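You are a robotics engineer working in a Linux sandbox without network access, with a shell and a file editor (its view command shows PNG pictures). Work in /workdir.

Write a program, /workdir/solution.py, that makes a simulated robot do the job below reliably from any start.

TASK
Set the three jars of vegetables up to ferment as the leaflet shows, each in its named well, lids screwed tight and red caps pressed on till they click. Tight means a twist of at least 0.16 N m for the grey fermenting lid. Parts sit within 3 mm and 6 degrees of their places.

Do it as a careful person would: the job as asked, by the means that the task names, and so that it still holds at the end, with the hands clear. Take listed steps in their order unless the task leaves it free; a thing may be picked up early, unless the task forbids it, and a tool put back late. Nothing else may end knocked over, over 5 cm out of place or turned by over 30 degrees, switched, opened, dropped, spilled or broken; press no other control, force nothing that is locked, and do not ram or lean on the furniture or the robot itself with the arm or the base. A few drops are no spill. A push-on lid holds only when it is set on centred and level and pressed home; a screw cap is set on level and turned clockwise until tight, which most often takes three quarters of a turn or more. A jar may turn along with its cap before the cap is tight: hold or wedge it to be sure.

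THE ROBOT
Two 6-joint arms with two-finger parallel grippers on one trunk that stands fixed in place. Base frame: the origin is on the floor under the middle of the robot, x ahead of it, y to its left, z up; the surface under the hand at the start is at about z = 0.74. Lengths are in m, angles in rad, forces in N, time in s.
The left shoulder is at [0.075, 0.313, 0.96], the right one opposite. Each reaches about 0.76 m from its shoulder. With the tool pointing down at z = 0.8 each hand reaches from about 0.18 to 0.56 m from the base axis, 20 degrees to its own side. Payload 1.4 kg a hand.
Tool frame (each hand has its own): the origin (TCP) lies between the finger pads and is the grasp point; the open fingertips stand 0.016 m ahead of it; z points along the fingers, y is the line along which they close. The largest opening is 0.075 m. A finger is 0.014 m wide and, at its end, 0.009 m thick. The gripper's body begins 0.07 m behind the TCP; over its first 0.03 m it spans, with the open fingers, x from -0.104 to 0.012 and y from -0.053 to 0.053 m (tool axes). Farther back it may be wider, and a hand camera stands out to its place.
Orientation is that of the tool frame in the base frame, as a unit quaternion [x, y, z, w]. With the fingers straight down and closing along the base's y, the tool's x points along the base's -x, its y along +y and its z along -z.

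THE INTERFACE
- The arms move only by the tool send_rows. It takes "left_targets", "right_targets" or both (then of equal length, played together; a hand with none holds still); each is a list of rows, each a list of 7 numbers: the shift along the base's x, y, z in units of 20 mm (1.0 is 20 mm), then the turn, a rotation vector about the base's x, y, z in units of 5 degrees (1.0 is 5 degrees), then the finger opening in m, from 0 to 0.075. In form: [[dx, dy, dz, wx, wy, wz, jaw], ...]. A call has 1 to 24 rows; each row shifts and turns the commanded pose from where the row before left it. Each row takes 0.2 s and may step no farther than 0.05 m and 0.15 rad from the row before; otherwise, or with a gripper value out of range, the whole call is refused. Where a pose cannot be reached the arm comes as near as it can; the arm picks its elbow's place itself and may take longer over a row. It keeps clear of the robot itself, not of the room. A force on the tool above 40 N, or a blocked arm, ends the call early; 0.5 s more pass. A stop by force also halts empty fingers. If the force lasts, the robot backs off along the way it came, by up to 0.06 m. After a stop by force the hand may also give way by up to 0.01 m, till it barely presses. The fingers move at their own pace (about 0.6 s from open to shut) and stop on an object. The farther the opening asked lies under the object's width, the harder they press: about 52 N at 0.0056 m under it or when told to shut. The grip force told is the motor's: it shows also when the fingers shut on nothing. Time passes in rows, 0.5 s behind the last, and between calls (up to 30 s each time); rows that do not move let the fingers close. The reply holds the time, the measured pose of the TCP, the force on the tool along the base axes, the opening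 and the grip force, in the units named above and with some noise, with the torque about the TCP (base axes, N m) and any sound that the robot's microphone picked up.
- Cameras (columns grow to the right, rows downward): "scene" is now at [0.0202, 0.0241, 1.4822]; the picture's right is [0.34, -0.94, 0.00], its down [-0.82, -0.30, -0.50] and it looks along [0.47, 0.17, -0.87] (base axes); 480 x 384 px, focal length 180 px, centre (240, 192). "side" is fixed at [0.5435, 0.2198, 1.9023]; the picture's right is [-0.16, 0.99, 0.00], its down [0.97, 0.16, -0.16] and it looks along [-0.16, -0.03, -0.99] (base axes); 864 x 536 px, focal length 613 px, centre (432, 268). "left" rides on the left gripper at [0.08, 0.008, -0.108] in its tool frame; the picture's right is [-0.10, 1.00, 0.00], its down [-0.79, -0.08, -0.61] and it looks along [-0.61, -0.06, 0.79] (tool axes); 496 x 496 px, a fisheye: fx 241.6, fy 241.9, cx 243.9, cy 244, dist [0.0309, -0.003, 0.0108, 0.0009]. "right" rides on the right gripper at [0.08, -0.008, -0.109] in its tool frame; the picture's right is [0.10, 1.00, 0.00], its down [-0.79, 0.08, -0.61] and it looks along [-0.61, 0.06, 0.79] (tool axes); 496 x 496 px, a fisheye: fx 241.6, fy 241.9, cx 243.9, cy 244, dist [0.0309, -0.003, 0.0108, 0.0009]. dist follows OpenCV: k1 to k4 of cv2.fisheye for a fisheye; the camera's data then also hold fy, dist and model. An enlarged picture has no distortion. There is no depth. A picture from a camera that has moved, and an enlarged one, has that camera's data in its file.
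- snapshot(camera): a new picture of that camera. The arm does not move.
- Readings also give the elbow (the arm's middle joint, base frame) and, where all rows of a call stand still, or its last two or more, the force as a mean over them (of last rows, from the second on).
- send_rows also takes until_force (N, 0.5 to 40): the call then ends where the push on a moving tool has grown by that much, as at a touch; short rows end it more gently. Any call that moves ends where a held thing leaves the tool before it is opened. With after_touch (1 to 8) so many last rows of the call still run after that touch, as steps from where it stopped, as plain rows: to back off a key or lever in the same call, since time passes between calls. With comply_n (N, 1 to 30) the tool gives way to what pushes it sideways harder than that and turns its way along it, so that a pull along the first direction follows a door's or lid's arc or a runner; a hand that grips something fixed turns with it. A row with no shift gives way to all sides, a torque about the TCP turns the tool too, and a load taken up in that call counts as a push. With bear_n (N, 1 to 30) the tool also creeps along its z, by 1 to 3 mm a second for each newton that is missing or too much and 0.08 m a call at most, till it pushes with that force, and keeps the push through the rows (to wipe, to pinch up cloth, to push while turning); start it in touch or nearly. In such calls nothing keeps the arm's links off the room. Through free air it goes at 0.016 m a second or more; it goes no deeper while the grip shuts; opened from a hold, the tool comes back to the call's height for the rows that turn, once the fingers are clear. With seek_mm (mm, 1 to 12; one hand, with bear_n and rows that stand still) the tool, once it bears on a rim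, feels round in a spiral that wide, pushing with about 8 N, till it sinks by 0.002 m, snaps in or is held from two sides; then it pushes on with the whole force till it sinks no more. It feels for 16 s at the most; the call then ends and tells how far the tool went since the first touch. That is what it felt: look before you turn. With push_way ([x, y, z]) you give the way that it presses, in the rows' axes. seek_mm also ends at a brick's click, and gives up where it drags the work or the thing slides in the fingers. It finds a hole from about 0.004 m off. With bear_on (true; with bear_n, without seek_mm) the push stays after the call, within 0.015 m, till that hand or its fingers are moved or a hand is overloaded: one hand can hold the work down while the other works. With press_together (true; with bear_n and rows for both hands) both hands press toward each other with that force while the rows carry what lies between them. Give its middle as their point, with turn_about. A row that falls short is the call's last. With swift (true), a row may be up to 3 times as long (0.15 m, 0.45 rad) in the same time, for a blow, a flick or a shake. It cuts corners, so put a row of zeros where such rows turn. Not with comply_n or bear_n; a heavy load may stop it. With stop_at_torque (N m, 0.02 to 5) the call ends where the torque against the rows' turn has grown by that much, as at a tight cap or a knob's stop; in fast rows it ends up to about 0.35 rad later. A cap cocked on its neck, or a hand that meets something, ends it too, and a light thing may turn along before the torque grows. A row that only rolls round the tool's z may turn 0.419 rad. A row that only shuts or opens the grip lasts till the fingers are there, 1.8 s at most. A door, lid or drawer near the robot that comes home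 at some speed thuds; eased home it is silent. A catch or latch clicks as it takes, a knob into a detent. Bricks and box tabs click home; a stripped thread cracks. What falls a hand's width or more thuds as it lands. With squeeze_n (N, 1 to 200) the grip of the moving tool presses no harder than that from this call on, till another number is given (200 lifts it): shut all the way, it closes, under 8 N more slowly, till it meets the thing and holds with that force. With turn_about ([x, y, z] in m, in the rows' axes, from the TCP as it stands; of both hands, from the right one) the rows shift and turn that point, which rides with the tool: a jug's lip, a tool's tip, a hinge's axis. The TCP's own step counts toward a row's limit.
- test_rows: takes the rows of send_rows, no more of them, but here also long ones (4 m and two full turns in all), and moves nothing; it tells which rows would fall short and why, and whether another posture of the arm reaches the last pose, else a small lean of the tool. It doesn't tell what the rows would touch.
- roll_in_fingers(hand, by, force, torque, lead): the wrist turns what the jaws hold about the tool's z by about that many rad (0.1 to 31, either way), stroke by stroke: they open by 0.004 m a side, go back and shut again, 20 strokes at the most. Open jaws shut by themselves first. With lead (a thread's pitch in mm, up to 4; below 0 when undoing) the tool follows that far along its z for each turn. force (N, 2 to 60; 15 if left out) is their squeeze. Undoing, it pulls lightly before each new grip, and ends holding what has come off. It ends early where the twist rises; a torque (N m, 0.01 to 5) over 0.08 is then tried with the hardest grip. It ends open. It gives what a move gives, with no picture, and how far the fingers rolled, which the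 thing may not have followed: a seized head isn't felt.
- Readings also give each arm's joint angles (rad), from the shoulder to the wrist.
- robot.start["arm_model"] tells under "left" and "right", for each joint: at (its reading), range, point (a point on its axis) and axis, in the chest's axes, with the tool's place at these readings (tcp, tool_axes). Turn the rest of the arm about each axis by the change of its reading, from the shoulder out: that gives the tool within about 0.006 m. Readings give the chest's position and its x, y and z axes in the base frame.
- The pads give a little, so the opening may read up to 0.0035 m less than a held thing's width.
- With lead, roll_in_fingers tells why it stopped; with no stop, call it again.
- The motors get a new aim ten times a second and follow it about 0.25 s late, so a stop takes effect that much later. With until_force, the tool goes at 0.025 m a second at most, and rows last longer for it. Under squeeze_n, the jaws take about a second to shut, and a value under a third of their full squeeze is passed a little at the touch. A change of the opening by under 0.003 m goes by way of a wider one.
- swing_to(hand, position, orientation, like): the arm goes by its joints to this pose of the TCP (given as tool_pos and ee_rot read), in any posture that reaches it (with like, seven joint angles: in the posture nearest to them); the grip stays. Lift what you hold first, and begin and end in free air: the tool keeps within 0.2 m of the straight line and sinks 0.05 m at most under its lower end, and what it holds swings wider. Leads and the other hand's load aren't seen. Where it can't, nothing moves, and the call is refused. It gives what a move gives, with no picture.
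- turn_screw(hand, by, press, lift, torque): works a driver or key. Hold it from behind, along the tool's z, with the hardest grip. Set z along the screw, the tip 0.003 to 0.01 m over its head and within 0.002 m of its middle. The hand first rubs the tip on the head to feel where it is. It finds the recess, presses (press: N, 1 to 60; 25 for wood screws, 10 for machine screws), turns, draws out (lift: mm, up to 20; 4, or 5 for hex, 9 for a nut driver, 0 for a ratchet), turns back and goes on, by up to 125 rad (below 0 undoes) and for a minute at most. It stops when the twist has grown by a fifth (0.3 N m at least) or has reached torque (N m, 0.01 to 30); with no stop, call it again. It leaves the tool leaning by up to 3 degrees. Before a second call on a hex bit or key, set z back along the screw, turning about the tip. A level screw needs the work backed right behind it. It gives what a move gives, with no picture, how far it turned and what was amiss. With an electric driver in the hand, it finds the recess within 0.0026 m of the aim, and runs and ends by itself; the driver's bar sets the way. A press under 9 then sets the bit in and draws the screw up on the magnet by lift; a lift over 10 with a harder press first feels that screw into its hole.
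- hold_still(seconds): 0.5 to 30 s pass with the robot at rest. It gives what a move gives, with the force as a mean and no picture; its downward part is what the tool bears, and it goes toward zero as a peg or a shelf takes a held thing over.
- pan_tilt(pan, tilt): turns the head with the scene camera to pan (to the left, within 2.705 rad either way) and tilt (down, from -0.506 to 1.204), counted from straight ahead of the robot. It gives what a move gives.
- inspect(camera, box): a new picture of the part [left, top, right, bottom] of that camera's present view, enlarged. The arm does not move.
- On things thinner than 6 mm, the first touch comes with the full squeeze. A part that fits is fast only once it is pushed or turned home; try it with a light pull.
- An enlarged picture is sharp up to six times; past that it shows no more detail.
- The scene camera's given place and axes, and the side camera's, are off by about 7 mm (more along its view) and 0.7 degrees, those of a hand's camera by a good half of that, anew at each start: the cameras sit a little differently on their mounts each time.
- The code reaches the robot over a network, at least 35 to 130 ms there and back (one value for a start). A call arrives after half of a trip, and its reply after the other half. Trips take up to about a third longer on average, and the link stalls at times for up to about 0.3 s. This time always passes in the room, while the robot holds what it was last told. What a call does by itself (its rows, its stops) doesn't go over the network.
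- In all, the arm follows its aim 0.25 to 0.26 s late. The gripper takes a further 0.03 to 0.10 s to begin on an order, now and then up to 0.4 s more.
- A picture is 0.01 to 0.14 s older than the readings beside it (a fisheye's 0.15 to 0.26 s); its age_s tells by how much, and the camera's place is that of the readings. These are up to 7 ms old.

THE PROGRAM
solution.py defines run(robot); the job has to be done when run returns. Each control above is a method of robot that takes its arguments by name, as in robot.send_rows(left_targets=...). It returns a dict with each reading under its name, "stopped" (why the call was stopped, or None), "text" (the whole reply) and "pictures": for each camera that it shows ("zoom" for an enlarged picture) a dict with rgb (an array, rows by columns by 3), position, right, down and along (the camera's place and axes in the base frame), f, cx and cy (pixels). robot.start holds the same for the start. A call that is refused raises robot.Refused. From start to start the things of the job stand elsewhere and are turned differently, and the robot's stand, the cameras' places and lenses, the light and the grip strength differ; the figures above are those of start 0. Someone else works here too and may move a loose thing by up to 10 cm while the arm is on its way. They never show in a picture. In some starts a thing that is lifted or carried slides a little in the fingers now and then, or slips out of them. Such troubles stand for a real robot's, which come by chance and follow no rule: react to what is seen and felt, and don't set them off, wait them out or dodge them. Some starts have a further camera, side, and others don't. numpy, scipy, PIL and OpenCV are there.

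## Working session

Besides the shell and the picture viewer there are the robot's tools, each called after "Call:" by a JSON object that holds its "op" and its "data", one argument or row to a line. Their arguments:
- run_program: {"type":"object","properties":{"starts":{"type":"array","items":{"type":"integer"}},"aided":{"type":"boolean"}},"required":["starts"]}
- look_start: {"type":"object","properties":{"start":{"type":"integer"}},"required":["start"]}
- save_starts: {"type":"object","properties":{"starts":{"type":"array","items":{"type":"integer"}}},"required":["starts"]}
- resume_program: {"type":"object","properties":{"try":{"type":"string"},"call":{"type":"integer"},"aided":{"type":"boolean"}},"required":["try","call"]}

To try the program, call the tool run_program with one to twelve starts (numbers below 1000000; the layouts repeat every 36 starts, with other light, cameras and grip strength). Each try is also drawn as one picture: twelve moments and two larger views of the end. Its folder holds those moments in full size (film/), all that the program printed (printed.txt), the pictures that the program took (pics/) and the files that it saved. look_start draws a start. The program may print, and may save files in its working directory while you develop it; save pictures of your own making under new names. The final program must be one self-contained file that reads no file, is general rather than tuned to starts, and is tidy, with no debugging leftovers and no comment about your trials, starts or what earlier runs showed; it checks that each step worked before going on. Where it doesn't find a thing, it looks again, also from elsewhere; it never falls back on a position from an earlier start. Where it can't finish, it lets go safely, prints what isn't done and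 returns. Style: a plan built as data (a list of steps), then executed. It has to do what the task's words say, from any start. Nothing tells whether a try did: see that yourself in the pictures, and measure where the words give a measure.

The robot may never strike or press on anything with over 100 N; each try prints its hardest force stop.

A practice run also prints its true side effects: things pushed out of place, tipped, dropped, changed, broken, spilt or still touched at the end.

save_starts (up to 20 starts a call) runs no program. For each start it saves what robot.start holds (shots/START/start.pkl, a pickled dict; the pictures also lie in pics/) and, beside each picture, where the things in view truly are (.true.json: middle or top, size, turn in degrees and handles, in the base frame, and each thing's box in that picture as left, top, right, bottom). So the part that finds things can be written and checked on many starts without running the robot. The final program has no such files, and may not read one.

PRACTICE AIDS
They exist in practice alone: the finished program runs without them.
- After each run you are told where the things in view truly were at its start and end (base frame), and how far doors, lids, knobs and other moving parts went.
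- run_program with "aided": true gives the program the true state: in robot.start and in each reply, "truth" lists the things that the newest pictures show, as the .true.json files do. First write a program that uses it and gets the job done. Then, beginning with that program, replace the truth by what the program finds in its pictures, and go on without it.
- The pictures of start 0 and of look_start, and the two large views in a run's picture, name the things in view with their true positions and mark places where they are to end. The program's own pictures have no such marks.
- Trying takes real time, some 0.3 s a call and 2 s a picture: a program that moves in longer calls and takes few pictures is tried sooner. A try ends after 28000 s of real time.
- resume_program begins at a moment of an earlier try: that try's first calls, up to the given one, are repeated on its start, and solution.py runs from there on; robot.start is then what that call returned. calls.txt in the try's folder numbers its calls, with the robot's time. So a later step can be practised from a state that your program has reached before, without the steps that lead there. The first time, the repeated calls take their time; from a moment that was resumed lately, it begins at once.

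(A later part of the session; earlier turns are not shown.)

View /workdir/start0/pics/000_side.png

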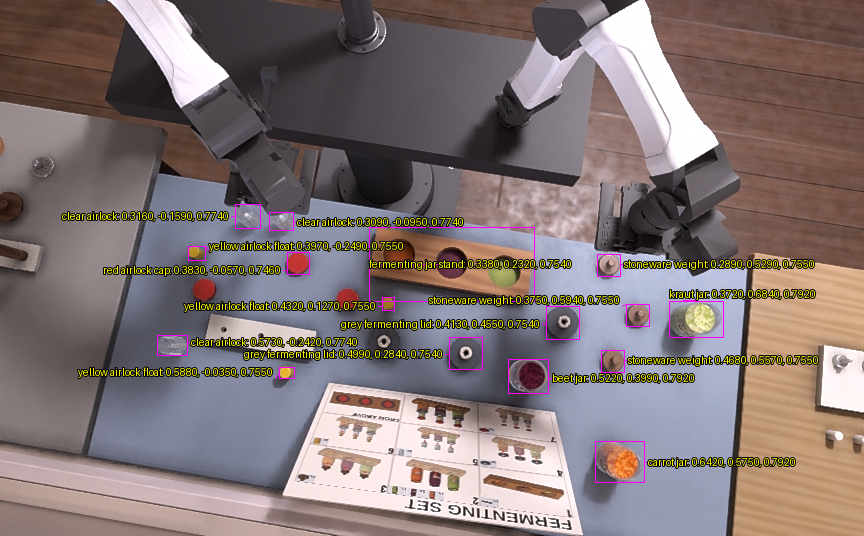

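```bash
cd /workdir/dev && cat src/10_shapes.py; cat src/50_arm.py
```

```text
# ---------------------------------------------------------------------------- shapes

@dataclass
class Lathe:
    """A surface of revolution: (radius, height) in mm from the bottom up."""
    profile: tuple
    solid: bool = True
    rings: tuple = ()     # corners whose whole circle shows
    hidden: tuple = ()    # corners whose circle does not show
    faint: bool = False   # shows only in close pictures or from the side
    sunk: float = 0.0     # how far up it lies in the hollow of the part's foot


@dataclass
class Shape:
    height: float
    lathes: tuple = ()
    prism: tuple = ()     # length along y and the cross-section's corners (x, z), in mm
    bodies: tuple = ()    # cylinders (radius, bottom, top) in mm that fill the thing out
    dye: tuple = ()       # points in mm that show its colour
    falls: tuple = ()     # degrees by which it may lean once it has fallen


def ring(radius, height, count=12):
    return tuple((radius * np.cos(a), radius * np.sin(a), height) for a in np.arange(count) * 2 * np.pi / count)


def block(length, width, height):
    return length, ((-width / 2, 0), (width / 2, 0), (width / 2, height), (-width / 2, height))


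SHAPES = {
    "jar": Shape(0.105, (Lathe(((26.3, 2.8), (26.3, 70.6)), rings=(1,)), Lathe(((25.6, 103.9),), False, (0,)),
                         Lathe(((22.85, 103.9),), False, (0,)), Lathe(((29.1, 25), (29.1, 84)), False, (), (0, 1), True)),
                 bodies=((29, 0, 105),), dye=ring(17, 66), falls=(90,)),
    "weight": Shape(0.0293, (Lathe(((20.35, 0.3), (20.35, 8.7), (19.2, 11.3))),
                             Lathe(((6.8, 11.3), (6.8, 27.7), (4.85, 29.3)), hidden=(0,))),
                    bodies=((20.6, 0, 11), (7, 11, 29.3)), dye=ring(15, 6), falls=(127, 180)),
    "lid": Shape(0.0278, (Lathe(((29.7, 0), (29.7, 15.2))), Lathe(((11, 15.5), (11, 26.7), (10.1, 27.8))),
                          Lathe(((6.2, 27.8),), False, (0,)), Lathe(((26, 0.6),), False, (0,), sunk=0.6)),
                 bodies=((30, 0, 15.5), (11, 15.5, 28)), dye=ring(25, 8), falls=(90, 148, 180)),
    "airlock": Shape(0.068, (Lathe(((17, 18.5), (17, 68)), False, (1,)), Lathe(((15.1, 68),), False, (0,)),
                             Lathe(((15.1, 18.9),), False, (0,)), Lathe(((3.95, 19.4), (3.95, 50.5), (2.6, 51.8))),
                             Lathe(((2.3, 0), (4, 5), (4, 15)), False, (), (1, 2), True)),
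                     bodies=((4, 0, 18), (17, 18, 68)), falls=(90, 180)),
    "float": Shape(0.03, (Lathe(((10.4, 0), (10.4, 29), (9.3, 29.9))), Lathe(((6.75, 1.3),), False, (0,), sunk=1.3)),
                   bodies=((10.5, 0, 30),), dye=ring(6, 18), falls=(90, 180)),
    "cap": Shape(0.012, (Lathe(((20.4, 0), (20.4, 11.4), (19.3, 12))), Lathe(((17.4, 0.7),), False, (0,), sunk=0.7)),
                 bodies=((20.5, 0, 12),), dye=ring(14, 7), falls=(90, 180)),
    "well": Shape(0.0177, (Lathe(((30.4, 17.7),), False, (0,)),)),
    "stand": Shape(0.028, prism=block(300, 92, 27.7),
                   dye=tuple(itertools.product((-34, 34), (-138, -50, 50, 138), (27.7,)))),
    "rack": Shape(0.017, prism=block(200, 50, 17), dye=tuple(itertools.product((-15, 15), (-88, -30, 30, 88), (17,)))),
    "leaflet": Shape(0.265, prism=(420, ((0, 0), (120, 0), (144, 265))),
                     dye=tuple((144 * up, y, 265 * up) for up in (0.05, 0.3, 0.58, 0.85) for y in (-195, -75, 75, 195))),
}
WELL_FLOOR, WELL_PITCH = 0.010, 0.1
VEGETABLES = ("kraut", "beet", "carrot")
# Colours against the table's: log red/green, log blue/green and log brightness.
COLOURS = {
    "kraut": (0.05, -0.6, 0.12), "beet": (0.68, 0.08, -0.9), "carrot": (0.66, -0.76, -0.25),
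    "weight": (0.34, -0.3, -0.44), "lid": (0.07, -0.04, -0.62), "float": (0.28, -1.16, 0.15),
    "cap": (1.16, -0.2, -0.8), "stand": (0.43, -0.51, -0.12), "rack": (0.14, -0.2, 0.36), "leaflet": (0.15, -0.2, 0.25),
}


def lathe_outline(lathe, eye, step):
    """Points and tangents of a lathe's outline as seen from eye."""
    profile = np.array(lathe.profile, float) * MM
    facing, away = np.arctan2(eye[1], eye[0]), max(np.hypot(eye[0], eye[1]), 1e-6)
    rises = np.diff(profile, axis=0)
    grazing = np.arccos(np.clip((profile[:-1, 0] + rises[:, 0] * (eye[2] - profile[:-1, 1]) / rises[:, 1]) / away, -1, 1))
    seen = [np.pi * (eye[2] < profile[0, 1]), *grazing, np.pi * (eye[2] > profile[-1, 1])]
    for corner, (radius, height) in enumerate(profile):
        low, high = sorted(seen[corner:corner + 2])
        low *= corner not in lathe.rings
        count = int((high - low) * radius / min(step, radius / 4) + 0.5) * (corner not in lathe.hidden)
        arc = low + (high - low) * (np.arange(count) + 0.5) / max(count, 1)
        arc = facing + np.r_[arc, -arc]
        yield np.c_[radius * np.cos(arc), radius * np.sin(arc), height + 0 * arc, -np.sin(arc), np.cos(arc), 0 * arc]
    for start, rise, angle in zip(profile, rises, grazing):
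        count = int(norm(rise) / step) * (0 < angle < np.pi)
        line = start + rise * (np.arange(count)[:, None] + 0.5) / max(count, 1)
        for way in (facing - angle, facing + angle):
            plane = np.array([[np.cos(way), np.sin(way), 0], [0, 0, 1]])
            yield np.c_[line @ plane, np.tile(unit(rise) @ plane, (count, 1))]


def line_outline(start, end, step):
    count = max(int(norm(end - start) / step), 1)
    points = start + (end - start) * (np.arange(count)[:, None] + 0.5) / count
    return np.c_[points, np.tile(unit(end - start), (count, 1))]


def prism_faces(prism):
    """Outward normals and offsets of a prism's faces: the long ones, then the two ends."""
    section = np.insert(np.array(prism[1], float) * MM, 1, 0, axis=1)
    normals = unit(np.cross([0, 1, 0], np.roll(section, -1, 0) - section))
    offsets = np.r_[(normals * section).sum(1), [prism[0] * MM / 2] * 2]
    return section, np.r_[normals, [[0, -1, 0], [0, 1, 0]]], offsets


def prism_outline(prism, eye, step):
    section, normals, offsets = prism_faces(prism)
    shows = normals @ eye > offsets
    ends = normals[-2:] * offsets[-1]
    for face, (corner, following) in enumerate(zip(section, np.roll(section, -1, 0))):
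        if shows[face] or shows[(face - 1) % len(section)]:
            yield line_outline(corner + ends[0], corner + ends[1], step)
        for end, end_shows in zip(ends, shows[-2:]):
            if shows[face] or end_shows:
                yield line_outline(corner + end, following + end, step)


def behind_cylinder(points, eye, radius, bottom, top):
    ray = eye - points
    a = (ray[:, :2] ** 2).sum(1) + 1e-12
    b = (points[:, :2] * ray[:, :2]).sum(1)
    square = b * b - a * ((points[:, :2] ** 2).sum(1) - radius ** 2)
    root = np.sqrt(np.maximum(square, 0))
    cuts = (np.array([[bottom], [top]]) - points[:, 2]) / (ray[:, 2] + 1e-12)
    enter = np.maximum(np.maximum((-b - root) / a, cuts.min(0)), 0)
    return (square > 0) & (enter < np.minimum(np.minimum((root - b) / a, cuts.max(0)), 1))


def behind_prism(points, eye, prism):
    _, normals, offsets = prism_faces(prism)
    rate = (eye - points) @ normals.T + 1e-12
    cuts = (offsets - points @ normals.T) / rate
    return np.where(rate < 0, cuts, 0).max(1).clip(0) < np.where(rate > 0, cuts, 1).min(1).clip(None, 1)


def outline(shape, eye, step):
    """Rows of point and tangent on all edges that a shape shows to eye, in its own frame."""
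    if shape.prism:
        return np.concatenate(list(prism_outline(shape.prism, eye, 3 * step)))
    parts, plain = [], step < 1.8 * MM or eye[2] < 0.5 * norm(eye[:2])
    for lathe in (lathe for lathe in shape.lathes if plain or not lathe.faint):
        rows = np.concatenate(list(lathe_outline(lathe, eye, step)))
        for other in shape.lathes:
            if other.solid and other is not lathe:
                (radius, bottom), top = other.profile[0], other.profile[-1][1]
                rows = rows[~behind_cylinder(rows[:, :3] - lathe.sunk * MM * UP, eye, *np.array([radius - 0.3, bottom + 0.3, top - 0.3]) * MM)]
        parts.append(rows)
    return np.concatenate(parts)


def hidden_by(shape, points, eye):
    """Which points a shape hides from eye, all in its frame."""
    points = points + 1.5 * MM * unit(eye - points)
    if shape.prism:
        return behind_prism(points, eye, shape.prism)
    hidden = np.zeros(len(points), bool)
    for lathe in shape.lathes:
        if lathe.solid:
            (radius, bottom), top = lathe.profile[0], lathe.profile[-1][1]
            hidden |= behind_cylinder(points, eye, (radius + 0.7) * MM, bottom * MM, (top + 0.7) * MM)
    return hidden


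def hull_of(shape):
    """Corners of a hull round a shape."""
    if shape.prism:
        return np.array([(x, y, z) for x, z in shape.prism[1] for y in (-shape.prism[0] / 2, shape.prism[0] / 2)]) * MM
    return np.array([point for radius, *heights in shape.bodies for z in heights for point in ring(radius, z)]).reshape(-1, 3) * MM


def stances(shape, angles, count=32):
    """Poses of a part that rests over the origin, leaning by each of these degrees toward all sides."""
    found = []
    for angle in angles:
        tipped = pose(axes=turn([0, angle * DEG, 0])) @ pose(-shape.height / 2 * UP)
        resting = raised(tipped, -carry(tipped, hull_of(shape))[:, 2].min())
        found += list(spin(np.arange(count if angle % 180 else 1) * 2 * np.pi / count) @ resting)
    return found


def shape_distance(shape, points):
    """Signed distance from points in a shape's frame to it."""
    if shape.prism:
        _, normals, offsets = prism_faces(shape.prism)
        over = points @ normals.T - offsets
        return np.where(over.max(-1) > 0, norm(over.clip(0), axis=-1), over.max(-1))
    radial, height = np.hypot(points[..., 0], points[..., 1]), points[..., 2]
    nearest = np.full(radial.shape, np.inf)
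    for radius, bottom, top in np.array(shape.bodies).reshape(-1, 3) * MM:
        out, over = radial - radius, np.maximum(bottom - height, height - top)
        nearest = np.minimum(nearest, np.hypot(out.clip(0), over.clip(0)) + np.maximum(out, over).clip(None, 0))
    return nearest


# The gripper in its tool frame, in mm; a finger's y counts from its inner face.
FINGER_EDGES = (((6, 0, 16), (-6, 0, 16), (-30, 0.8, -10.4)), ((6, 3, 16), (6, 7.65, -10.6), (6, 12.8, -23)))
FINGER_HULL = ((7, -1, 17), (-7, -1, 17), (7, 4.5, 17), (-32, -1, -10), (-106, -1, -48), (8, -1, -60),
               (7, 11, -10), (8, 33, -42), (8, 33, -60))
PALM_HULL = tuple(itertools.product((-105, 14), (-62, 62), (-50, -125)))


def on_finger(corners, opening, way):
    return (np.array(corners) * MM + [0, opening / 2, 0]) * [1, way, 1]


def finger_outline(opening):
    lines = [on_finger(edge, opening, way) for edge in FINGER_EDGES for way in (-1, 1)]
    return np.concatenate([line_outline(start, end, 0.7 * MM)[1:-1] for line in lines for start, end in zip(line, line[1:])])


# ---------------------------------------------------------------------------- moving

WIDE_OPEN = 0.075
GRASP_POINT = np.array([0.0, 0.0, 0.011])


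class Arm(ArmModel):
    """Drives one arm, leading each joint by as much as friction and weight hold it back."""

    FRICTION = np.array([0.07, 0.25, 0.1, 0.45, 0.45, 0.45]) * DEG
    STIFFNESS = np.array([300.0, 290.0, 290.0, 12.0, 12.0, 8.0])
    SAG_CHANGE = np.r_[np.array([0.08, 0.15, 0.15, 0.3, 0.25, 0.2]) * DEG, spreads(0.7, 0.7, 0.04, 0.04)]
    AFTER_STOP = np.r_[np.zeros(6), spreads(8, 8, 3, 3)]    # how ill the commanded pose is known then
    JITTER = 0.8 * MM

    def __init__(self, robot, belief, side):
        super().__init__(belief, side, robot.start)
        self.robot, self.reply = robot, robot.start
        self.aim = self.read_tool(robot.start)
        self.sag, self.sag_cov = np.zeros(12), 4 * np.diag(self.SAG_CHANGE ** 2)
        self.jaw, self.held, self.part = WIDE_OPEN, None, None
        self.aim_lost = self.parked = self.clicked = False

    def send(self, aims, press=0.0):
        """Sends the commanded pose through these poses, which press so hard."""
        for first in range(0, len(aims), 24):
            poses = np.concatenate([[self.aim], aims[first:first + 24]])
            turns = rotvec_of(poses[1:, :3, :3] @ np.swapaxes(poses[:-1, :3, :3], 1, 2))
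            rows = np.c_[np.diff(poses[:, :3, 3], axis=0) / 0.02, turns / (5 * DEG), np.full(len(turns), self.jaw)]
            self.reply = self.robot.send_rows(**{self.side + "_targets": rows.round(7).tolist()})
            self.aim, self.opening = poses[-1], self.reply[self.side + "_grip_width"]
            self.follow(self.read_tool(self.reply))
            self.clicked |= any(sound in self.reply["text"].lower() for sound in ("click", "snap"))
            if self.reply["stopped"] or "out of reach" in self.reply["text"]:
                strain = self.straining(self.joints, 0.0 if self.reply["stopped"] else press)
                self.aim, self.aim_lost = self.aim_for(self.joints + strain), True
                raise Hindered(f"the {self.side} arm was stopped: {self.reply['stopped'] or 'out of reach'}")

    def aim_for(self, joints):
        """The pose to command for these joints: they sag, and the tool as a whole stays a little off."""
        joints = np.clip(joints + self.sag[:6], JOINT_LOW - JOINT_SPARE, JOINT_HIGH + JOINT_SPARE)
        return pose(self.sag[6:9]) @ chain(self.side, joints)[2] @ pose(axes=turn(self.sag[9:]))

    def grip(self, jaw):
        self.jaw = float(jaw)
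        self.send([self.aim])
        self.sag_cov += np.diag(self.SAG_CHANGE ** 2) / 2

    def slopes(self, joints, point):
        """How a point of the tool moves, and the tool turns, with each joint: (..., joint, 6)."""
        points, axes, tool = chain(self.side, joints)
        return np.concatenate([np.cross(axes, (tool @ [*point, 1])[..., None, :3] - points), axes], -1)

    def straining(self, joints, press):
        """How far the joints must be led for the hand to press straight down with this force."""
        return -np.asarray(press)[..., None] * self.slopes(joints + self.bent(joints), GRASP_POINT)[..., 2] / self.STIFFNESS

    def paced(self, corners, pace):
        """Joints row by row along these corners, starting and ending gently."""
        if joint_room(np.array(corners)).min() < min(joint_room(self.joints), -0.08):
            raise Hindered(f"the {self.side} arm does not reach")
        corners = np.array([self.joints, *corners])
        fine = np.concatenate([np.linspace(a, b, 12, endpoint=False) for a, b in zip(corners, corners[1:])] + [corners[-1:]])
        shifts = norm(np.diff(chain(self.side, fine)[2][:, :3, 3], axis=0), axis=1)
        rows = np.r_[0, np.cumsum(np.maximum(shifts / pace, abs(np.diff(fine, axis=0)).sum(1) / min(5 * pace, 0.13)))]
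        count = int(np.ceil(rows[-1] + 1.5))
        weights = np.minimum(np.minimum(0.45 * np.arange(1, count + 1), 0.25 * np.arange(count, 0, -1) ** 1.3), 1.0)
        while weights.sum() < rows[-1]:
            weights = np.insert(weights, len(weights) // 2, 1.0)
        marks = np.cumsum(weights) / weights.sum() * rows[-1]
        return np.stack([np.interp(marks, rows, column) for column in fine.T], 1)

    def drive(self, path, free=True, press=0.0):
        """Plays joints row by row, pressing straight down with this force (one, or one for each row).

        In free air, what is left over corrects the later commands.
        """
        path = np.clip(path, JOINT_LOW - JOINT_SPARE / 2, JOINT_HIGH + JOINT_SPARE / 2)
        start, resting, sense, commands = self.joints, self.joints, np.zeros(6), []
        for joints in path:
            ahead = joints - resting
            moves = (abs(ahead) > 0.25 * self.FRICTION) | (ahead * sense > 1e-5)
            sense, resting = np.where(moves, np.sign(ahead), sense), np.where(moves, joints, resting)
            commands.append(resting + self.FRICTION * sense)
        commands = np.array(commands) + self.straining(path, press)
        aimed = solve_joints(self.side, pose(-self.sag[6:9]) @ self.aim @ pose(axes=turn(-self.sag[9:]))) - self.sag[:6]
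        ramp = np.linspace(aimed, commands[0], int(abs(commands[0] - aimed).sum() / 0.14) + 2)[1:]
        self.parked = False
        self.send(self.aim_for(np.r_[ramp, commands[1:], commands[-1:]]), np.mean(press))
        if free and norm((chain(self.side, path[-1])[2] - chain(self.side, self.joints)[2])[:3, 3]) > 0.02 + 0.03 * self.aim_lost:
            if norm(self.felt()[0]) < 10:
                self.aim, self.aim_lost = self.aim_for(self.joints), True
            raise Hindered(f"the {self.side} arm did not get where it should")
        if free and self.aim_lost:
            self.aim, self.aim_lost = self.aim_for(self.joints + self.FRICTION * sense), False
            self.sag_cov += np.diag(self.AFTER_STOP ** 2)
        elif free:
            self.learn_sag(resting - self.joints, sense != 0, norm(resting - start))

    def learn_sag(self, miss, moved, way):
        per_shift, per_turn = np.split(np.linalg.pinv(self.slopes(self.joints, np.zeros(3)).T), 2, axis=1)
        slopes = np.c_[np.eye(6), per_shift, per_turn @ self.aim[:3, :3]]
        noise = per_shift @ per_shift.T * self.JITTER ** 2 + np.diag((0.4 * self.FRICTION + ~moved) ** 2)
        self.sag_cov += np.diag(self.SAG_CHANGE ** 2) * min(0.03 + way, 1.0)
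        gain = self.sag_cov @ slopes.T @ np.linalg.inv(slopes @ self.sag_cov @ slopes.T + noise)
        self.sag += gain @ miss.clip(-0.03, 0.03)
        self.sag_cov -= gain @ slopes @ self.sag_cov

    def travel(self, corners, pace=0.04):
        self.drive(self.paced(corners, pace))

    def line_to(self, tool):
        """Joints along the straight way to a true tool pose."""
        here = self.frame
        shares = np.linspace(0, 1, 5)[1:, None]
        axes = turn(shares * rotvec_of(tool[:3, :3] @ here[:3, :3].T)) @ here[:3, :3]
        return self.joints_for(pose(here[:3, 3] + shares * (tool - here)[:3, 3], axes))

    def glide(self, tool, pace=0.012, free=True):
        """Moves straight to a true tool pose."""
        self.drive(self.paced(self.line_to(tool), pace), free)

    def rise(self, height):
        """Lifts the hand straight up, as far as it reaches."""
        tools = raised(self.frame, np.linspace(height, 0, 8, endpoint=False))
        able = joint_room(self.joints_for(tools)) > -0.03
        if able.any():
            self.glide(tools[able.argmax()])

    def shift(self, way, point, free=True):
        """Shifts a point of the tool a little with the stiff joints alone; the wrist stays put."""
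        slopes = self.slopes(self.joints + self.bent(self.joints), point)[:3, :3]
        step = np.linalg.solve(slopes @ slopes.T + 0.015 ** 2 * np.eye(3), slopes @ way)
        shares = np.linspace(0, 1, int(norm(way) / 0.004) + 2)[1:, None]
        self.drive(self.joints + shares * np.r_[step, 0, 0, 0], free)

    def settle(self, tool, point, within):
        """Corrects until a point of the tool is where this pose would have it; gives what is left."""
        if norm(rotvec_of(tool[:3, :3] @ self.frame[:3, :3].T)) > 1.2 * DEG:
            self.glide(tool)
        for _ in range(3):
            miss = carry(tool - self.frame, point)
            if norm(miss * [1, 1, 0.6]) < within:
                break
            self.shift(miss, point)
        return norm(carry(tool - self.frame, point))

    def bear(self, force, joints):
        """Presses straight down from these joints, at which the hand just touches."""
        self.drive([joints] * 3, False, np.linspace(force / 2, force, 3))

    def rest(self):
        """Takes the strain off a hand whose load touches something."""
        for _ in range(3):
            self.drive([self.joints], False)
            if norm(self.felt()[0]) < 6:
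                break

    def felt(self):
        """The force on the tool and the torque about its grasp point."""
        force = np.array(self.reply[self.side + "_wrist_force"])
        return force, self.reply[self.side + "_torque"] - np.cross(self.frame[:3, :3] @ GRASP_POINT, force)

    def doubt(self, joints, thing):
        """How far off the tool may be at these joints, against a thing."""
        return np.sqrt(np.trace(self.belief.spread(relative(self.locate(joints), thing.locate())[1][:3])))
```

```bash
cd /workdir/dev && cat harness.py build.py ed.py; ls ../runs/053_start705 | head -50
```

```text
# ======================= dev harness
import os,sys,time,traceback,pickle
np.set_printoptions(precision=4,suppress=True,linewidth=170)
LOG=sys.stdout;DATA=None;T0=time.time();WRITE_OV=True
def log(*a): LOG.write(' '.join(map(str,a))+'\n')
def f1(v,k=1e3): return '['+' '.join('%.1f'%(x*k) for x in np.ravel(v))+']'
def canvas(v,scale=1,gamma=1): return cv2.resize((255*(v.image[:,:,::-1]/255)**gamma).astype(np.uint8),None,fx=scale,fy=scale,interpolation=cv2.INTER_CUBIC)
def dots(im,px,scale=1,col=(0,255,0),r=.8):
    for x,y in (px+.5)*scale-.5:
        if abs(x)<5000 and abs(y)<5000: cv2.circle(im,(int(x*16),int(y*16)),int(16*r),col,-1,cv2.LINE_AA,4)
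    return im
class Counter:
    def __init__(s,robot,n=0): s.robot=robot;s.start=robot.start;s.Refused=robot.Refused;s.n=n;s.truth={};s.last=None
    def __getattr__(s,n):
        if n.startswith('__'): raise AttributeError(n)
        def f(**k):
            r=getattr(s.robot,n)(**k);s.n+=1;s.last=r
            if r.get('truth') and r.get('pictures'): s.truth=r['truth']
            if DATA:
                d=dict(r);d['pictures']={c:{a:b for a,b in p.items() if a!='rgb'} for c,p in r.get('pictures',{}).items()}
                pickle.dump((s.n,n,k,d),DATA);DATA.flush()
            for line in r.get('text','').split('\n'):
                if any(w in line.lower() for w in('sound','click','thud','crack','heard','stopped','short','reach','left the')): log('   TEXT',s.n,line[:300])
            return r
        return f
OWN={}
class Pick(pickle.Pickler):
    def persistent_id(s,o):
        if isinstance(o,Counter): return 'robot'
        if isinstance(o,type) and o.__module__==Counter.__module__ and o.__name__ in globals(): return 'cls '+o.__name__
    def reducer_override(s,o):
        if isinstance(o,View): return (object.__new__,(View,),{k:v for k,v in o.__dict__.items() if k in('focal','centre','fisheye','told','size')})
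        if type(o).__module__==Counter.__module__ and isinstance(o,Exception): return (type(o),(str(o),))
        return NotImplemented
def dump(o,f): Pick(open(f,'wb')).dump(o)
def undump(f,robot):
    u=pickle.Unpickler(open(f,'rb'));u.persistent_load=lambda i:robot if i=='robot' else globals()[i[4:]];return u.load()
def overlay(S,look,scale=1,only=None):
    im=canvas(look.view,scale,.8);m=cv2.resize(look.view.open,None,fx=scale,fy=scale)<128;im[m]=im[m]*.75;P=S.placed()
    for t,F in P:
        if (only and t not in only) or t.kind in('rack','leaflet') and only: continue
        r=S.visible_outline(look,t.shape,F,[e for e in P if e[0] is not t])[0]
        if len(r): dots(im,look.view.project(look.local(carry(F,r[::2,:3]))),scale,r=.6)
    return im
def wrap(cls,name):
    def deco(f):
        old=getattr(cls,name);setattr(cls,name,lambda s,*a,**k:f(old,s,*a,**k))
    return deco
NOTE=[]
@wrap(Sight,'absorb')
def _(old,s,look,seen,slopes,fit,*a):
    NOTE.append(fit);return old(s,look,seen,slopes,fit,*a)
def true_of(s,t):
    c=[x for x in (s.robot.truth or []) if x['name'].split()[-1]==t.kind and norm(np.array(x['centre'])-t.middle)<.03]
    return min(c,key=lambda x:norm(np.array(x['centre'])-t.middle)) if c else None
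@wrap(Sight,'observe')
def _(old,s,look,things):
    out=[];m=s.measure
    def meas(look,t,placed):
        NOTE.clear();v=m(look,t,placed)
        if v is not None:
            e=f'{t.kind[:3]}:'+('MISS' if not v else '%.2f'%NOTE[-1].share)
            if v and (len(things)<5 or norm(NOTE[-1].twist[:3])>.003): e+=f1(t.frame[:3,:3]@NOTE[-1].twist[:3])
            out.append(e)
        elif len(things)<5: out.append(f'{t.kind[:3]}:none')
        return v
    s.measure=meas
    try: v=old(s,look,things)
    finally: del s.measure
    tr=''
    if len(things)<5:
        for t in things:
            x=t.is_known() and true_of(s,t)
            if x: tr+=f" {t.kind[:3]}{'*' if t.in_hand() else ''}-true{f1(t.middle-x['centre'])} lean {lean(t.frame)/DEG:.1f}/{x['tilt']}"
    log(f'  look {s.robot.n}',' '.join(out),tr)
    if WRITE_OV: cv2.imwrite(f'ov/{s.robot.n:04d}.jpg',overlay(s,look,1,things if len(things)<5 else None))
    return v
@wrap(Sight,'lose')
def _(old,s,t):
    if t.known: log('  LOSE',t.kind,f1(t.middle))
    return old(s,t)
@wrap(Sight,'adopt')
def _(old,s,look,t):
    old(s,look,t);x=true_of(s,t);log('  FOUND',t.kind,f1(t.middle),'lean %.0f'%(lean(t.frame)/DEG),f1(t.frame[:3,2],1),'share %.2f'%NOTE[-1].share,x and f1(t.middle-x['centre']))
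@wrap(Sight,'survey')
def _(old,s):
    old(s);log('  SURVEY missing',[t.kind for t in s.things if not t.known])
@wrap(Arm,'drive')
def _(old,s,path,free=True,press=0.):
    try: old(s,path,free,press)
    finally:
        T=chain(s.side,np.array([path[-1],s.joints]))[2];r=s.reply;h=''
        if s.held and not free:
            x=tru_(s.robot,s.held);h=f' foot {s.held.frame[2,3]*1e3:.1f} true {x}'
            if s.held.kind=='lid': h+=' jar %s'%(tru_(s.robot,s.held,'jar',.08),)
        log(f"  drv {s.robot.n} {s.side[0]} n{len(path)} at{f1(s.frame[:3,3])} miss{f1((T[1]-T[0])[:3,3])} F{f1(r[s.side+'_wrist_force'],1)} Tz {s.felt()[1][2]:.2f} w {s.opening*1e3:.1f}",'' if free else f'p{np.max(press):.0f}',h)
def tru_(robot,thing,kind=None,d=.03):
    c=[x for x in (robot.last or {}).get('truth') or [] if x['name'].split()[-1]==(kind or thing.kind) and norm(np.array(x['centre'])-thing.middle)<d]
    c.sort(key=lambda x:norm(np.array(x['centre'])-thing.middle))
    return c and ' '.join('%.0f'%v for v in (*np.array(c[0]['centre'])*1e3,c[0]['yaw'],c[0]['tilt']))
@wrap(Arm,'grip')
def _(old,s,*a,**k):
    p=s.frame;r=old(s,*a,**k);log(f"  grip {s.robot.n} {a} -> {s.opening*1e3:.1f} f {s.reply[s.side+'_finger_force']} moved{f1((s.frame-p)[:3,3])}");return r
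@wrap(Worker,'pick')
def _(old,s,m):
    z=m.grasp[:3,2];log(f'PICK {m.thing.kind} {m.arm.side} at{f1(m.thing.middle)} cost {m.cost:.2f} tilt {np.arccos(-z[2])/DEG:.0f} short {m.part.short} place {m.place is not None and (f1(m.place[:3,3]),f1(m.place[:3,2],1))}');return old(s,m)
@wrap(Worker,'attempt')
def _(old,s,step):
    if DATA: dump((s,PLAN),f'ck_{s.robot.n:04d}.pkl')
    log(f"STEP {step} {'(recover)' if s.trouble else ''} try {step.tries} call {s.robot.n} cpu {time.process_time():.0f} wall {time.time()-T0:.0f}")
    return old(s,step)
for _n in('fit','recover','look_round','make_room'):
    @wrap(Worker,_n)
    def _(old,s,*a):
        try: return old(s,*a)
        except Exception as e:
            log('TROUBLE',repr(e),'at',[f'{f.name}:{f.lineno}' for f in traceback.extract_tb(e.__traceback__) if f.name not in('_','<lambda>')])
            if not isinstance(e,Trouble): log(traceback.format_exc())
            raise
def report(W):
    S=W.sight
    for v in VEGETABLES:
        o=[]
        for k in PARTS:
            t=W.sitting(k,v)
            if t:
                x,b=true_of(S,t),true_of(S,t.parent);r=inverse(t.parent.frame)@t.frame
                o.append(f"{k} est{f1(r[:3,3]-PARTS[k].seat*UP)}"+(f" true{f1(np.array(x['centre'])-b['centre'])} t{x['tilt']}" if x and b else ''))
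        log('END',v,' | '.join(o))
def run(robot):
    global LOG,DATA,PLAN
    LOG=open('log.txt','w',buffering=1);DATA=open('replies.pkl','wb');os.makedirs('ov',exist_ok=True)
    d=dict(robot.start);pickle.dump(d,open('start.pkl','wb'))
    import builtins;globals()['print']=lambda *a,**k:log('PRINT',*a)
    PLAN,worker=make_plan(),Worker(Counter(robot))
    PLAN=PLAN_FILTER(PLAN)
    try:
        HOOK(worker)
        while step:=worker.next_step(PLAN):
            worker.attempt(step)
            if time.time()-T0>WALL_LIMIT: log('WALL LIMIT');break
        worker.finish()
    except BaseException: log(traceback.format_exc());builtins.print('CRASH')
    dump((worker,PLAN),f'ck_{worker.robot.n:04d}.pkl');report(worker)
    undone=[str(step) for step in PLAN if step.kind and not worker.is_done(step)]
    log('UNDONE',undone,'calls',worker.robot.n,f'cpu {time.process_time():.0f} wall {time.time()-T0:.0f}');builtins.print('undone',len(undone))
PLAN_FILTER=lambda p:p
HOOK=lambda w:None
WALL_LIMIT=6000
@wrap(Worker,'hand_over')
def _(old,s,m):
    log('HANDOVER',m.thing.kind);r=old(s,m);log('HANDED');return r
@wrap(Planner,'meeting')
def _(old,s,a,b):
    fr,gr=old(s,a,b);log('  MEET',f1(fr[:3,3]),f1(fr[:3,2],1),'taker',f1(tilt_and_heading(gr),1/DEG),'giver',f1(tilt_and_heading(inverse(a.held.frame)@a.frame),1/DEG));return fr,gr
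@wrap(Sight,'rests_otherwise')
def _(old,s,side,t):
    o=[];m=s.fit_resting
    def fr(look,t,F,others):
        f=m(look,t,F,others);o.append((len(f.points)*(f.share-.25)*norm(look.local(F[:3,3]))/.2,lean(F)/DEG,f.share));return f
    s.fit_resting=fr
    try: r=old(s,side,t)
    finally: del s.fit_resting
    best={}
    for e in sorted(o[1:]): best[round(e[1])]=e
    x=true_of(s,t);log(f'  RESTS {s.robot.n}',t.kind,r,'now %.0f@%.0f/%.2f'%o[0],'|',' '.join('%.0f@%.0f/%.2f'%e for e in best.values()),'true tilt',x and x['tilt']);return r
@wrap(Worker,'drag')
def _(old,s,m):
    z=m.grasp[:3,2];log(f'DRAG {m.thing.kind} {m.arm.side} at{f1(m.thing.middle)} cost {m.cost:.2f} way {f1((m.place-m.thing.frame)[:3,3])}');r=old(s,m);log('DRAGGED to',f1(m.thing.middle));return r
import glob,sys
s=''.join(open(f).read().rstrip('\n')+'\n\n\n' for f in sorted(glob.glob('/workdir/dev/src/*.py'))).rstrip('\n')+'\n'
if len(sys.argv)>1 and sys.argv[1]!='final':
    s+=open('/workdir/dev/harness.py').read()+''.join(open(f).read() for f in sys.argv[2:])
open('/workdir/solution.py','w').write(s);compile(s,'solution.py','exec');print(len(s.split('\n')),'lines')
import glob
def sub(f,a,b,n=1):
    f=glob.glob('/workdir/dev/src/'+f+'*')[0];s=open(f).read();assert s.count(a)>=1,('missing',f,a);assert n==0 or s.count(a)==n,('count',s.count(a),a);open(f,'w').write(s.replace(a,b))
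def cut(f,a,b,new):
    """replace from the start of a up to the start of b"""
    f=glob.glob('/workdir/dev/src/'+f+'*')[0];s=open(f).read();assert s.count(a)==1,('count',s.count(a),a);i=s.index(a);j=s.index(b,i+1) if b else len(s);open(f,'w').write(s[:i]+new+s[j:])
calls.txt
ck_0000.pkl
ck_0013.pkl
ck_0042.pkl
ck_0068.pkl
ck_0072.pkl
ck_0098.pkl
ck_0124.pkl
ck_0146.pkl
ck_0170.pkl
ck_0197.pkl
ck_0245.pkl
ck_0295.pkl
ck_0347.pkl
ck_0370.pkl
ck_0395.pkl
ck_0445.pkl
ck_0466.pkl
ck_0489.pkl
ck_0513.pkl
ck_0537.pkl
ck_0561.pkl
ck_0584.pkl
ck_0593.pkl
film
film.png
log.txt
ov
pics
printed.txt
replies.pkl
solution.py
start.pkl
```

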